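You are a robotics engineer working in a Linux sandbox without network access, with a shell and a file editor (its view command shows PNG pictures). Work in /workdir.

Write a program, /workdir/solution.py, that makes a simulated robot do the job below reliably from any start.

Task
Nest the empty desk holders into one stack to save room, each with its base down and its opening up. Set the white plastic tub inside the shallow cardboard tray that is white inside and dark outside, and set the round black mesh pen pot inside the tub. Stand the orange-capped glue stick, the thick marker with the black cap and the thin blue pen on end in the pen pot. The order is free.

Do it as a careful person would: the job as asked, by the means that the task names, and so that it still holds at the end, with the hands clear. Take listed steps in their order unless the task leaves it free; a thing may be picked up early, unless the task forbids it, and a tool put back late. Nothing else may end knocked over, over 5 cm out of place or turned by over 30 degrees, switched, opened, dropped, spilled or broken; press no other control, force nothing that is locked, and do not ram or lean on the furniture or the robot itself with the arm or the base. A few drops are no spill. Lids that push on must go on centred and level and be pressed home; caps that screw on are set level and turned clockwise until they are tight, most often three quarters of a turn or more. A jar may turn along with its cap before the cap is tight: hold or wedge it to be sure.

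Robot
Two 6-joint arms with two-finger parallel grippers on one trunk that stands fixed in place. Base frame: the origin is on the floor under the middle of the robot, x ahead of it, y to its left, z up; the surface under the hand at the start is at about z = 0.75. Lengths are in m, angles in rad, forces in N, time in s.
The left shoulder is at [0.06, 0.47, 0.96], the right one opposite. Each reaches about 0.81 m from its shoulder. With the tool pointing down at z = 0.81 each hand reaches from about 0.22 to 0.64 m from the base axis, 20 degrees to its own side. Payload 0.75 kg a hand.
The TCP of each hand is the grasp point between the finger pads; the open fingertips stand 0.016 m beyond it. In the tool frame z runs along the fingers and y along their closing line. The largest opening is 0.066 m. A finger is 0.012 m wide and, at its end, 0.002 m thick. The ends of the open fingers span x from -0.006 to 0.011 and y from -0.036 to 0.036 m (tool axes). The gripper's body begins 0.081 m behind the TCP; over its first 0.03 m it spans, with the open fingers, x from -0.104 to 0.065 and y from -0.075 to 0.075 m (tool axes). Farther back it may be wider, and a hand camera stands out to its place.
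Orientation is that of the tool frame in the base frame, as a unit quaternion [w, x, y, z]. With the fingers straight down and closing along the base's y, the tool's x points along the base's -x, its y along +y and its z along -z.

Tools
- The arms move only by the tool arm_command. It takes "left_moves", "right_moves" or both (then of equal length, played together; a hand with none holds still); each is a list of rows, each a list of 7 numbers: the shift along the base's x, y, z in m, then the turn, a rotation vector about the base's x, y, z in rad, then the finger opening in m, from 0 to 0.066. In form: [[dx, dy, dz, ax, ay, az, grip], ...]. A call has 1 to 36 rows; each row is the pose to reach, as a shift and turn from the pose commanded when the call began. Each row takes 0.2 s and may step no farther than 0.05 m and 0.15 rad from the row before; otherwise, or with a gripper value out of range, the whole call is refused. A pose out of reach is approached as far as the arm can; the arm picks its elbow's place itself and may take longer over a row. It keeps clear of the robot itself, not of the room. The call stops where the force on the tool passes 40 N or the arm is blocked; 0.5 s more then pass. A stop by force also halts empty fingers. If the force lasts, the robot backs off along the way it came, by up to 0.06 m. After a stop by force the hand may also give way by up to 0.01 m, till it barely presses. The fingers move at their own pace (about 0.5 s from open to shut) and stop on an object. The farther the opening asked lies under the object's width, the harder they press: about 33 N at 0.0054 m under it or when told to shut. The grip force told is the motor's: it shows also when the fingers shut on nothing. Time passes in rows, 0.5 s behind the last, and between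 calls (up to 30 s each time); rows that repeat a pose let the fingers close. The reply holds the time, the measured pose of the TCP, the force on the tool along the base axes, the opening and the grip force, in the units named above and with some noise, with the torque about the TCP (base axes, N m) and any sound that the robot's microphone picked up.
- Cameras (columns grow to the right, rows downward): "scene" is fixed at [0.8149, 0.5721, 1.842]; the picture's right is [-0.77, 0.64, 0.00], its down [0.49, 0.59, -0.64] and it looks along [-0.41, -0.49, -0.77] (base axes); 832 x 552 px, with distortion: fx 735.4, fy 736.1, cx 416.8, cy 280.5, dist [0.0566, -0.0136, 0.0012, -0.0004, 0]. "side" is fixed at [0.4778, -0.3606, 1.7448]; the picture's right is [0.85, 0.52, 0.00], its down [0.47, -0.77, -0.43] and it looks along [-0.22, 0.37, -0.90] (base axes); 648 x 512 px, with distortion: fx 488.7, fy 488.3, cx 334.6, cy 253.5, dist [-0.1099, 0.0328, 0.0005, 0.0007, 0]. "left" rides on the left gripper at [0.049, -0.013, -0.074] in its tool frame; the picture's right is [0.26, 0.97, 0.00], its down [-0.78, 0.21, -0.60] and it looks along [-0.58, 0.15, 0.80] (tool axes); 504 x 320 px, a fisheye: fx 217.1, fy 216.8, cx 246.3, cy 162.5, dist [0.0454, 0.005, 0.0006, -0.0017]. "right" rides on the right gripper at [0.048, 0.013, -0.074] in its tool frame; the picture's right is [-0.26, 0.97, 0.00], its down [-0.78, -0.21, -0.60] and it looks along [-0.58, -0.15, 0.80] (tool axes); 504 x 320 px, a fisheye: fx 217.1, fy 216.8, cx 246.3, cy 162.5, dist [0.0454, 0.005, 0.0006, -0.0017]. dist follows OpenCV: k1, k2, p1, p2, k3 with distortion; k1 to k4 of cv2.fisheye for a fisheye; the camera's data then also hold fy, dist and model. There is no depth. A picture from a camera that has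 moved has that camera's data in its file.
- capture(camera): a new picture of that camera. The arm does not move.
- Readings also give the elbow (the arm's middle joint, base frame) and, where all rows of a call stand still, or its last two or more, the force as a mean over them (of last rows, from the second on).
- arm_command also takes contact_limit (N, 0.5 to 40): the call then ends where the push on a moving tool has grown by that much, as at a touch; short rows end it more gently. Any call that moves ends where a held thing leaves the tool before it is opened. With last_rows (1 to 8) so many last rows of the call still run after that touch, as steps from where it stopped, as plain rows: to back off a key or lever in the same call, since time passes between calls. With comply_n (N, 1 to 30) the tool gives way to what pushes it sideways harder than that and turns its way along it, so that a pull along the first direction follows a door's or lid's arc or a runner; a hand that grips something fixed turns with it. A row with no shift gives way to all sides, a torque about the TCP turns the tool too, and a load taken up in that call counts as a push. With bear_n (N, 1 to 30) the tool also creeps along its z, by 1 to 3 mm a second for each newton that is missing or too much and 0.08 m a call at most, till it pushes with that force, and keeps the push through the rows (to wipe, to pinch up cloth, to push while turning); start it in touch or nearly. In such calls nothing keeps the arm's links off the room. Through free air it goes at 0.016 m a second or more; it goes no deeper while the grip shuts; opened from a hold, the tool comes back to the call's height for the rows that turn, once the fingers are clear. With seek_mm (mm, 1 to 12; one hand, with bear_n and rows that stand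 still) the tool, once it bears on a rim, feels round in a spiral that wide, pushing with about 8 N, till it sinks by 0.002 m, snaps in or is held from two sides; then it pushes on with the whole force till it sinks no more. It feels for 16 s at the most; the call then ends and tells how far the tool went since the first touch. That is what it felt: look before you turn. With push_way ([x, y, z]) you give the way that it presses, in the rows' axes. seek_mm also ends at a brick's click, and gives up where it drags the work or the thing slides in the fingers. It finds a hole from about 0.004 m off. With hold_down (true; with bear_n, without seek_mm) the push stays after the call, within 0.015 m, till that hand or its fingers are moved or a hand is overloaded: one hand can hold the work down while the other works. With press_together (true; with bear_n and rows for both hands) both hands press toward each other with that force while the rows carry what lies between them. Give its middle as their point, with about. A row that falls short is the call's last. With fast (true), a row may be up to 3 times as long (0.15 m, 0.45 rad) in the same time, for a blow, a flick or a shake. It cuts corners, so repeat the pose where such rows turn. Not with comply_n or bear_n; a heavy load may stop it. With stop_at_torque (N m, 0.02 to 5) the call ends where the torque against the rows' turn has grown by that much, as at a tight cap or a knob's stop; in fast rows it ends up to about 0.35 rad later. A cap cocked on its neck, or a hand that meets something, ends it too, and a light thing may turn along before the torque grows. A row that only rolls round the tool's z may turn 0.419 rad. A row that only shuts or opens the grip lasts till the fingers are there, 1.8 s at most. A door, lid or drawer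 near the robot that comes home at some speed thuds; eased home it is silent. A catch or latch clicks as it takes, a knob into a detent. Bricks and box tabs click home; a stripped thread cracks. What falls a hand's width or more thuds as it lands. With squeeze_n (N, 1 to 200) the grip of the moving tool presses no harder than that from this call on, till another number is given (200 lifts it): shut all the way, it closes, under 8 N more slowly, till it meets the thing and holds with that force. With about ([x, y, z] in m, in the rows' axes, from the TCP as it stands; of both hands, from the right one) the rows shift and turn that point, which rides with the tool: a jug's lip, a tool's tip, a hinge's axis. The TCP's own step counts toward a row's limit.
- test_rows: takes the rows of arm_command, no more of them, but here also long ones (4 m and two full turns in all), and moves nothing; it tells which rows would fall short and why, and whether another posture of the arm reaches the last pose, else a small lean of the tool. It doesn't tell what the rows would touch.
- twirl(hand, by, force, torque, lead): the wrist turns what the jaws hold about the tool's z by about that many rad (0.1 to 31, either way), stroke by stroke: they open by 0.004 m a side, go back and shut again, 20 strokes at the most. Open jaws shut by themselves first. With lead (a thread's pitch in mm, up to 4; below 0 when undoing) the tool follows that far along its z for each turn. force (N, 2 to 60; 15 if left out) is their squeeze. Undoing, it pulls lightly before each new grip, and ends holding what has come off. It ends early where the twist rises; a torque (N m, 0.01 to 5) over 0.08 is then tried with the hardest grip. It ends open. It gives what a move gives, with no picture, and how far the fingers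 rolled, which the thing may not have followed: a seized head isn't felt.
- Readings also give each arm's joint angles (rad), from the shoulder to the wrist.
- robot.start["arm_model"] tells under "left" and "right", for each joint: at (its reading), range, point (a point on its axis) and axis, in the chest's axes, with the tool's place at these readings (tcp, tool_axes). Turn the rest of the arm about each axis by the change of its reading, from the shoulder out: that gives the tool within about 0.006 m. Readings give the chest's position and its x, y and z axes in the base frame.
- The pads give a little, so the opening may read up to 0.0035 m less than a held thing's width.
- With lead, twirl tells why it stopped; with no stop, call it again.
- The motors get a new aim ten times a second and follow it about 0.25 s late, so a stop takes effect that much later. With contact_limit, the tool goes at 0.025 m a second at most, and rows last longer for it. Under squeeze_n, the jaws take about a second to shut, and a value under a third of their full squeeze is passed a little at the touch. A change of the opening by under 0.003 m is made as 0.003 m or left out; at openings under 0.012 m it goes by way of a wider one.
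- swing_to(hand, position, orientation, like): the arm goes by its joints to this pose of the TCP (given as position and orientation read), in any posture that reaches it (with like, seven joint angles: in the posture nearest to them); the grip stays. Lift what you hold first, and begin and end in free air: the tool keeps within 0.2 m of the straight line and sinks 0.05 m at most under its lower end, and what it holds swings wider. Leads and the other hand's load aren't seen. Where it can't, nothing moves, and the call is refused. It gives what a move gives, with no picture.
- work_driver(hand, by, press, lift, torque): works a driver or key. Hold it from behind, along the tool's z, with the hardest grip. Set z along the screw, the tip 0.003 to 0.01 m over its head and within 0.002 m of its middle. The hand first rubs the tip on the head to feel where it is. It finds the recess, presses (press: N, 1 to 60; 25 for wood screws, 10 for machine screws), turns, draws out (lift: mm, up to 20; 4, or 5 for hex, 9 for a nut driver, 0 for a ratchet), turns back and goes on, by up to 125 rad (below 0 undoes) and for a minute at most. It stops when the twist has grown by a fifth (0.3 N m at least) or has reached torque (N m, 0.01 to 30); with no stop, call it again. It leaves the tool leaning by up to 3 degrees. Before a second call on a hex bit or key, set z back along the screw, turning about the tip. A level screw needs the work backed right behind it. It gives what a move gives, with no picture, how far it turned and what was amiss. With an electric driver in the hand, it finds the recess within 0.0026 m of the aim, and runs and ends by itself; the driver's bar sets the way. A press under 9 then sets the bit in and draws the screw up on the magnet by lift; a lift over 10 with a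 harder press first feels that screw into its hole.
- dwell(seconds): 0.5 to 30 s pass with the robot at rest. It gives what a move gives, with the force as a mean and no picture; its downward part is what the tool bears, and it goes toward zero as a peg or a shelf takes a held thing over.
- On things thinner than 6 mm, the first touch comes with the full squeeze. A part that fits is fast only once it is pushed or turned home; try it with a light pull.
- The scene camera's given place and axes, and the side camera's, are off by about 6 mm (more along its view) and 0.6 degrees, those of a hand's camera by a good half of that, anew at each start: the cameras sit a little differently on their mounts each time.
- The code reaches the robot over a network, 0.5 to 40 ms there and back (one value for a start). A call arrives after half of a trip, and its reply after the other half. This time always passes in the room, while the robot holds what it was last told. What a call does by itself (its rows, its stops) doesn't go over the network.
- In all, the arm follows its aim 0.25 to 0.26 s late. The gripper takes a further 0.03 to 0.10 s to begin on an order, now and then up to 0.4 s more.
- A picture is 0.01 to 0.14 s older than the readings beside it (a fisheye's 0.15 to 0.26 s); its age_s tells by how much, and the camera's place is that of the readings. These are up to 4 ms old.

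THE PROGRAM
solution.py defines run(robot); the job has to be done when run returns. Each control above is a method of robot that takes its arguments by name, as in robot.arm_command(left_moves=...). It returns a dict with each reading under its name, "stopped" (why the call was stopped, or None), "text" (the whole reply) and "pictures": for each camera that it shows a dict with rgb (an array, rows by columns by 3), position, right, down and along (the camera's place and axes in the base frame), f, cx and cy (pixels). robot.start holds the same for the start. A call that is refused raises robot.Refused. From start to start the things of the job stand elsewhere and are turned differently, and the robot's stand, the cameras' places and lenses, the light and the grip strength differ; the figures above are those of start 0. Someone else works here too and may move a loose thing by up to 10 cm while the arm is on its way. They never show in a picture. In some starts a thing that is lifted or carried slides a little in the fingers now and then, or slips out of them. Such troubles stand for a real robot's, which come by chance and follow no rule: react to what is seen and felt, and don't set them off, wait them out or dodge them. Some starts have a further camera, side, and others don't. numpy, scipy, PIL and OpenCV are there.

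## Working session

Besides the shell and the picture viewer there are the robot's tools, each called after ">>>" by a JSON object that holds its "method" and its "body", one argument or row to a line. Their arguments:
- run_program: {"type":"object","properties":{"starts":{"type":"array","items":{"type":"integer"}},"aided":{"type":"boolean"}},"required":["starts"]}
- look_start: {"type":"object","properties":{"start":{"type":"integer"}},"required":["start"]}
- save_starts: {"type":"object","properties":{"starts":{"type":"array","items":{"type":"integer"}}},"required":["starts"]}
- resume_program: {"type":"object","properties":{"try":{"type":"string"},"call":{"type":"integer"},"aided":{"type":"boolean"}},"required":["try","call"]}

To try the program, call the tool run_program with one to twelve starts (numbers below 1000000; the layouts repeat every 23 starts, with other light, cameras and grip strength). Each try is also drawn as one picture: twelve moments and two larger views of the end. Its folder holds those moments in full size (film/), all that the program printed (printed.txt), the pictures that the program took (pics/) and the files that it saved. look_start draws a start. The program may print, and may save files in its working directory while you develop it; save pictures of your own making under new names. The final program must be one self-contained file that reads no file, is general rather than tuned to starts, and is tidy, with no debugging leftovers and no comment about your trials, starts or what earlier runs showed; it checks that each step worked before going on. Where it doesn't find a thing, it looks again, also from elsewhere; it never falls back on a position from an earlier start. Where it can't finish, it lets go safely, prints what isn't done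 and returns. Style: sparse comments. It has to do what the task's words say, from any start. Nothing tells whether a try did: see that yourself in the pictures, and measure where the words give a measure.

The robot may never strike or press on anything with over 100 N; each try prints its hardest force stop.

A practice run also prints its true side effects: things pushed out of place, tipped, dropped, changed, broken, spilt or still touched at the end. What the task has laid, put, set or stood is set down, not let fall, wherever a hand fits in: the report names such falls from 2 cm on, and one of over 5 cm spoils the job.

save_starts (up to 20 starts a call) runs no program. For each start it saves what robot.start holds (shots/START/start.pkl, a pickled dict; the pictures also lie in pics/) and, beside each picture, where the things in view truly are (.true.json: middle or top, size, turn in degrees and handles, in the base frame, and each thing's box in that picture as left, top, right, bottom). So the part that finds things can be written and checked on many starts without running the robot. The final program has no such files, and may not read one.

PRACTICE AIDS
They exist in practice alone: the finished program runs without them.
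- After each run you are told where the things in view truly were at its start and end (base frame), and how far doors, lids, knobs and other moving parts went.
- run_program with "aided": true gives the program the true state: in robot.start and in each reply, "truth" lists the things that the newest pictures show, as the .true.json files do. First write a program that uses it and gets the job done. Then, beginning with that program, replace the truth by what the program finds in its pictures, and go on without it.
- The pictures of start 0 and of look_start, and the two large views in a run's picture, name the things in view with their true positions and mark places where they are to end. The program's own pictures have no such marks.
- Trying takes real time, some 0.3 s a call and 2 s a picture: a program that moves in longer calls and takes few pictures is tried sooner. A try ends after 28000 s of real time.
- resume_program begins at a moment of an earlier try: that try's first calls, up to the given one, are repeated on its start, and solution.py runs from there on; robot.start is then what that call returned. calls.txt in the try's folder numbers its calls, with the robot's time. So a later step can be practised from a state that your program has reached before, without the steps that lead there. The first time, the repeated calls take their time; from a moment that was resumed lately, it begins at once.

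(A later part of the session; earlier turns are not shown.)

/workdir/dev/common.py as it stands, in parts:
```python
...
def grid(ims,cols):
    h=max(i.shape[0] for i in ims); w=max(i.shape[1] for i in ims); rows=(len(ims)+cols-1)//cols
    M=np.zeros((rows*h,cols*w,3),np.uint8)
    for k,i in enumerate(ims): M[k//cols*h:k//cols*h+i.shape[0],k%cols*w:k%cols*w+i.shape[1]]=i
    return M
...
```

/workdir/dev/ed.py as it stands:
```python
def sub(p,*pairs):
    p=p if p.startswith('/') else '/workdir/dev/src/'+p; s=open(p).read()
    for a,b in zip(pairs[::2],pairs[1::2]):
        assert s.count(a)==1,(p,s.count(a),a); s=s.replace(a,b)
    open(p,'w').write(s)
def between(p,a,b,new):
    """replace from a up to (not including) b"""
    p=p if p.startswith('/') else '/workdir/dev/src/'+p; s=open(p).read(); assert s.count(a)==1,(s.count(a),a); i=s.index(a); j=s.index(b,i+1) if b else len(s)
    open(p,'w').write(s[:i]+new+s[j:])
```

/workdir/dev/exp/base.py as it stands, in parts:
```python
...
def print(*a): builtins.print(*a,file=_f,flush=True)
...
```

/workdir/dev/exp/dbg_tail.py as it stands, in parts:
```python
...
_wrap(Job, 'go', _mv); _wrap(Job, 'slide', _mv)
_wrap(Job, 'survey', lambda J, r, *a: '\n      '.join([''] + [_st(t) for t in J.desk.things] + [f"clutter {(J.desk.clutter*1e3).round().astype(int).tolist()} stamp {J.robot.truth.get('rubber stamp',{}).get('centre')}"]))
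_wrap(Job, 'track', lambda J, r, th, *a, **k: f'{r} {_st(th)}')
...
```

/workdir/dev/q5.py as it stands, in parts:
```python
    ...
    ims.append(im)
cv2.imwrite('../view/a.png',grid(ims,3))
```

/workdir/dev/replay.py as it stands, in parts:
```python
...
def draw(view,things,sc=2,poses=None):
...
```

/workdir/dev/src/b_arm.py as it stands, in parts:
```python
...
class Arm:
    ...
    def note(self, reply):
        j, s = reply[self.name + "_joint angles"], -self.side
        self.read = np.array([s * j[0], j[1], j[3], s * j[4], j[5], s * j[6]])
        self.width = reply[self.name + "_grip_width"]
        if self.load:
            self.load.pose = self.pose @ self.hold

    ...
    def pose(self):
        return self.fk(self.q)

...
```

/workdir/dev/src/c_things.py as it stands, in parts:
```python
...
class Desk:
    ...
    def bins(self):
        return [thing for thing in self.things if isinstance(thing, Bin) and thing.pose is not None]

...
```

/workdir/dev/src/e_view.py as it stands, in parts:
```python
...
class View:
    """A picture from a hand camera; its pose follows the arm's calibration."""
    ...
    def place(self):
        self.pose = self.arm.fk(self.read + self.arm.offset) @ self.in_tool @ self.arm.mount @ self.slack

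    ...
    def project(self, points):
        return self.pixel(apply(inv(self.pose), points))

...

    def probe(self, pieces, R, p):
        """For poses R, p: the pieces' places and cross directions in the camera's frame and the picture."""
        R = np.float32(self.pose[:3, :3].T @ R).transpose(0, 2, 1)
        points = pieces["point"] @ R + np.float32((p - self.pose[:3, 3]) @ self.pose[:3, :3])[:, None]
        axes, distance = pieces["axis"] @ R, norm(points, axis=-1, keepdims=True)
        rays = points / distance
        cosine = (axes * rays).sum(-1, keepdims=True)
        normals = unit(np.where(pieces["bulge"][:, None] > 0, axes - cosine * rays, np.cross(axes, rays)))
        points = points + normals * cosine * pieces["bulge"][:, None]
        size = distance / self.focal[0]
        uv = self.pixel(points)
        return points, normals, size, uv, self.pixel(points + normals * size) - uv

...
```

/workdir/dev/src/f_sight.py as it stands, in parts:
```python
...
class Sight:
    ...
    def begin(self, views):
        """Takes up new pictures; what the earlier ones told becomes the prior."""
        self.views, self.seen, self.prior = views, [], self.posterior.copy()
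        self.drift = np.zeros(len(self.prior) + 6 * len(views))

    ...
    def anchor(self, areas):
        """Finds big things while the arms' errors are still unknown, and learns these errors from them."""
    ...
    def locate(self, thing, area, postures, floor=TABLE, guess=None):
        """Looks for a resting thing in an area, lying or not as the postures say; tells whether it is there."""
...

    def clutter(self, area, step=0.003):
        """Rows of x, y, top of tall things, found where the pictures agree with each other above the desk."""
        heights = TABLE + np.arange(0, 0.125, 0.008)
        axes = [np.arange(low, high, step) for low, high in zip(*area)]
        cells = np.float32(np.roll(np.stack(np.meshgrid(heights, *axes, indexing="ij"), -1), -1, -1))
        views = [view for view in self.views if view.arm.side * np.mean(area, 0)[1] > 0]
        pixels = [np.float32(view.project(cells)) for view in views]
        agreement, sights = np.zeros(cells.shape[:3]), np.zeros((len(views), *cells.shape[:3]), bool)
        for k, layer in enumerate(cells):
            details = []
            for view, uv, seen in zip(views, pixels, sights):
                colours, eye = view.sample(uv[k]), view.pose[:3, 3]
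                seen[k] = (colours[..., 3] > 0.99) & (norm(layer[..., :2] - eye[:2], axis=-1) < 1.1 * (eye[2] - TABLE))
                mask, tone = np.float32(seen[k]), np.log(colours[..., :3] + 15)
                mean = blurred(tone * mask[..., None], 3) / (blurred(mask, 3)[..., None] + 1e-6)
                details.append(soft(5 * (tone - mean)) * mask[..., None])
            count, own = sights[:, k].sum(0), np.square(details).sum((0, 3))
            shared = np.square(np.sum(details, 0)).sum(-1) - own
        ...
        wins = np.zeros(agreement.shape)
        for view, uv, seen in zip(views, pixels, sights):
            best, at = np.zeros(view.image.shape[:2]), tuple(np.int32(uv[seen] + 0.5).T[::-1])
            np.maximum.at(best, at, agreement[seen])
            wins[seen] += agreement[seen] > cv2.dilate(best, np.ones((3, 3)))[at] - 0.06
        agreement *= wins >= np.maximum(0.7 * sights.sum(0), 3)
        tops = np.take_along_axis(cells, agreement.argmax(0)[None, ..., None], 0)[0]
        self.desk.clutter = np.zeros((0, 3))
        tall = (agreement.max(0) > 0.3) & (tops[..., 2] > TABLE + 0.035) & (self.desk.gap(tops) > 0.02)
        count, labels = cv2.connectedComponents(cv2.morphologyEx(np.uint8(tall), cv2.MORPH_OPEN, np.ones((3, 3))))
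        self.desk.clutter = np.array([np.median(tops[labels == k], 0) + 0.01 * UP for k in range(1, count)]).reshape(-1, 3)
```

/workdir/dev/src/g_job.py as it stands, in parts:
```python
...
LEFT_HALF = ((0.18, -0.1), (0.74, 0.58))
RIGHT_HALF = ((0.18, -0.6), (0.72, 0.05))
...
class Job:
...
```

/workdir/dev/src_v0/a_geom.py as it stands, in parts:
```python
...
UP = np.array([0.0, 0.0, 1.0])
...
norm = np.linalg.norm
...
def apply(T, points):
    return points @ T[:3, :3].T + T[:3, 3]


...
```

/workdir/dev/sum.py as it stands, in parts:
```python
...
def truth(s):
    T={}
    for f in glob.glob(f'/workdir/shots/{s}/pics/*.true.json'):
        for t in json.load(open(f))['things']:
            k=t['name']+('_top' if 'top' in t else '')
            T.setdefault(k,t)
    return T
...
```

```bash
cd /workdir/dev && cat > sv.py <<'E'
"""sv.py: runs the survey's perception on logged survey pictures and caches the Job."""
from replay import *
class Rb:
    n=0
RUNS=[f'008_start{k}' for k in (46,47,51,52,54,57,59,62,64,68)]+[f'010_start{k}' for k in (70,71,72,73)]
def load(run,count=14):
    L=pickle.load(open(f'/workdir/runs/{run}/log.pkl','rb')); rb=Rb(); rb.start=L[0][2]; rb.truth={}; J=_J[0]=Job(rb); views=[]; last=dict(L[0][2])
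    for n,kw,r in L:
        last.update(r)
        for t in r.get('truth') or []:
            if 'top' not in t: rb.truth[t['name']]=dict(t,n=0)
        for a in J.arms: a.note(last)
        if n=='capture' and kw['camera'] in('left','right'):
            views.append(View(r['pictures'][kw['camera']],J.arms[kw['camera']=='right']))
            if len(views)==count: break
    return J,views
def surveyed(run):
    f=f'/tmp/sv_{run}.pkl'; J,views=load(run); d,s=J.desk,J.sight; s.begin(views)
    if os.path.exists(f):
        poses,arms,slacks=pickle.load(open(f,'rb'))
        for t,T in zip(d.things,poses): t.pose=T
        for a,(o,m) in zip(J.arms,arms): a.offset,a.mount=o,m
        for v,k in zip(views,slacks): v.slack=k; v.place()
    else:
        s.anchor({d.tray: ((0.25, -0.4), (0.7, 0.4)), d.tub: RIGHT_HALF})
        for t in (*d.rods, d.pot): s.locate(t, LEFT_HALF, [t in d.rods[1:]])
        pickle.dump(([t.pose for t in d.things],[(a.offset,a.mount) for a in J.arms],[v.slack for v in views]),open(f,'wb'))
    return J
E
cat > r2.py <<'E'
from sv import *
import inspect as I,textwrap
src=open('src/f_sight.py').read(); src=textwrap.dedent(src[src.index('    def clutter'):])+"    return labels,count,tops,agreement\n"; exec(src)
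for run in RUNS:
    J=surveyed(run); labels,count,tops,ag=clutter(J.sight,LEFT_HALF); st=J.robot.truth.get('rubber stamp',{}).get('centre')
    if st is None:
        import json; k=int(run.split('start')[1])%23; st=[t for f in glob.glob(f'../shots/{k}/pics/*scene*.true.json') for t in (lambda j:j['things'] if isinstance(j,dict) else j)(json.load(open(f))) if t['name']=='rubber stamp'][0]['centre']
    B=[((labels==k).sum(),ag.max(0)[labels==k].mean(),np.median(tops[labels==k],0)) for k in range(1,count)]
    f=lambda b:f'{b[0]}/{b[1]:.2f}/{(b[2][2]-.75)*1e3:.0f}'
    T=[b for b in B if norm(b[2][:2]-st[:2])<.03]; F=sorted([b for b in B if norm(b[2][:2]-st[:2])>=.03 and b[2][0]<.68],key=lambda b:-b[0])
    print(run[-2:],'T',*map(f,T),'F',len(F),*[f(b)+str((b[2][:2]*100).round().astype(int)) for b in F[:4]],flush=True)
E
time python3 r2.py 2>&1 | cut -c1-200
```

```text
Traceback (most recent call last):
  File "/workdir/dev/r2.py", line 5, in <module>
    J=surveyed(run); labels,count,tops,ag=clutter(J.sight,LEFT_HALF); st=J.robot.truth.get('rubber stamp',{}).get('centre')
  File "/workdir/dev/sv.py", line 18, in surveyed
    f=f'/tmp/sv_{run}.pkl'; J,views=load(run); d,s=J.desk,J.sight; s.begin(views)
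                                    ~~~~^^^^^
  File "/workdir/dev/sv.py", line 7, in load
    L=pickle.load(open(f'/workdir/runs/{run}/log.pkl','rb')); rb=Rb(); rb.start=L[0][2]; rb.truth={}; J=_J[0]=Job(rb); views=[]; last=dict(L[0][2])
                                                                                                        ^^
NameError: name '_J' is not defined. Did you mean: 'J'?
real	0m0.648s
user	0m0.489s
sys	0m0.089s
```

```bash
cd /workdir/dev && sed -i 's/^from replay import \*$/from replay import *\nfrom replay import _J/' sv.py && time python3 r2.py 2>&1 | cut -c1-200
```

```text
46 T 57/0.88/72 F 12 163/0.76/72[68 14] 42/0.67/88[35 10] 39/0.52/104[24 22] 34/0.38/96[ 52 -10]
47 T 74/0.86/72 F 6 60/0.53/88[36  7] 53/0.50/64[55 40] 25/0.66/64[22 29] 24/0.35/120[29 12]
51 T 62/0.86/64 F 19 180/0.62/80[57 -8] 45/0.49/112[30 27] 39/0.39/64[47 18] 38/0.85/56[44 14]
52 T F 7 49/0.63/56[56 -5] 42/0.41/120[30 40] 37/0.39/112[22 29] 34/0.61/40[67 41]
54 T 49/0.87/72 F 16 92/0.43/64[51 -6] 85/0.82/80[35 13] 76/0.49/68[31 16] 67/0.84/64[44 12]
57 T 59/0.81/72 F 5 31/0.38/48[29  9] 19/0.62/56[66 19] 18/0.51/48[34  9] 15/0.34/104[26 12]
59 T 41/0.82/72 F 18 117/0.72/80[54 -9] 79/0.33/56[55  2] 50/0.74/64[68 32] 41/0.57/80[32 21]
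62 T 22/0.79/60 F 16 121/0.67/72[52 -9] 78/0.37/96[25 16] 59/0.71/72[40 -9] 51/0.82/56[42 16]
64 T 81/0.89/64 F 15 159/0.82/64[40  8] 61/0.40/104[46 15] 40/0.47/120[27 27] 33/0.47/56[50 12]
68 T 53/0.84/64 F 11 73/0.39/56[45 18] 38/0.39/120[32 25] 30/0.77/64[36 10] 25/0.44/96[30 24]
70 T 81/0.83/72 F 5 45/0.54/56[33  8] 19/0.33/88[45 11] 18/0.49/96[36  7] 9/0.38/88[20 26]
71 T 25/0.79/64 F 15 49/0.52/64[63  8] 24/0.75/72[38 19] 19/0.36/56[60  1] 15/0.62/48[52 -9]
72 T 51/0.90/64 F 12 234/0.80/72[33 15] 77/0.37/56[54 -5] 55/0.47/64[62  4] 43/0.63/72[44 -8]
73 T 60/0.87/64 F 13 227/0.46/80[48 -8] 47/0.77/72[35 15] 45/0.78/72[31 16] 39/0.55/56[61  5]
real	5m3.430s
user	5m21.539s
sys	0m8.339s
```

```bash
cd /workdir/dev && python3 - <<'E'
from ed import *
sub('f_sight.py','''        pixels = [np.float32(view.project(cells)) for view in views]
''','''        pixels = [np.float32(view.project(cells)) for view in views]
        for view, thing in itertools.product(views, self.desk.bins()):
            view.cover(apply(thing.pose, thing.skin * (1.06, 1.1, 1.05)))
''','agreement.max(0) > 0.3)','agreement.max(0) > 0.45)')
sub('e_view.py','''    def probe(self''','''    def cover(self, points):
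        """Leaves out the part of the picture that these points span."""
        hull = cv2.convexHull(np.int32(self.project(points)))
        self.image[..., 3] = cv2.fillConvexPoly(self.image[..., 3].copy(), hull, 0)

    def probe(self''')
E
time python3 r2.py 2>&1 | cut -c1-200
```

```text
46 T 57/0.88/72 F 4 148/0.79/72[68 14] 40/0.53/104[24 22] 32/0.79/48[64 38] 12/0.54/40[43 20]
47 T 74/0.86/72 F 4 53/0.50/64[55 40] 28/0.65/64[22 29] 9/0.79/48[65 29] 9/0.80/48[65 32]
51 T 62/0.86/64 F 7 33/0.65/40[64 40] 18/0.49/116[30 27] 15/0.52/112[29 26] 14/0.54/40[32 21]
52 T F 1 32/0.61/40[67 41]
54 T 49/0.87/72 F 1 12/0.74/48[64 34]
57 T 59/0.81/72 F 1 19/0.62/56[66 19]
59 T 41/0.82/72 F 6 50/0.74/64[68 32] 32/0.60/40[35 58] 21/0.80/40[62 19] 18/0.80/64[63 32]
62 T 22/0.79/60 F 4 36/0.61/40[39 17] 14/0.54/48[48 19] 12/0.49/104[21 26] 9/0.53/80[22 15]
64 T 81/0.89/64 F 3 18/0.60/120[58 34] 15/0.52/120[27 26] 12/0.53/120[25 22]
68 T 53/0.84/64 F 1 9/0.50/96[30 24]
70 T 81/0.83/72 F 0
71 T 25/0.79/64 F 3 9/0.51/48[21 41] 9/0.49/48[44 24] 9/0.80/64[64 22]
72 T 51/0.90/64 F 0
73 T 60/0.87/64 F 2 20/0.57/56[21 43] 9/0.50/56[21 38]
real	0m16.229s
user	0m14.667s
sys	0m0.670s
```

```bash
cd /workdir/dev && cat > r3.py <<'E'
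from sv import *
import textwrap,json
src=open('src/f_sight.py').read(); src=textwrap.dedent(src[src.index('    def clutter'):])+"    return labels,count,tops,agreement,views\n"; exec(src)
J=surveyed('008_start52'); labels,count,tops,ag,views=clutter(J.sight,LEFT_HALF); st=J.robot.truth['rubber stamp']['centre']; print(st,[ (t.name,t.pose[:2,3].round(2)*100) for t in J.desk.things])
m=norm(tops[...,:2]-st[:2],axis=-1)<.02; print(ag[:,m].max(1).round(2)*100,(ag.max(0)[m]>.45).sum())
ims=[]
for v in views:
    u=v.project(np.array(st)+.03*UP); im=draw(v,[],1); im=cv2.copyMakeBorder(im,60,60,60,60,0); x,y=np.clip(u.astype(int),0,[503,319]); ims.append(cv2.resize(im[y:y+120,x:x+120],None,fx=2,fy=2))
cv2.imwrite('../view/a.png',grid(ims,5))
E
python3 r3.py
```

```text
[0.493, 0.434, 0.789] [('cardboard tray', array([47.,  4.])), ('white tub', array([ 46., -17.])), ('pen pot', array([28., 24.])), ('glue stick', array([52., 28.])), ('marker', array([53., 22.])), ('blue pen', array([39., 38.]))]
[83. 86. 86. 83. 67. 62. 58. 47. 61. 71.  0.  0.  0.  0.  0.  0.] 93
```

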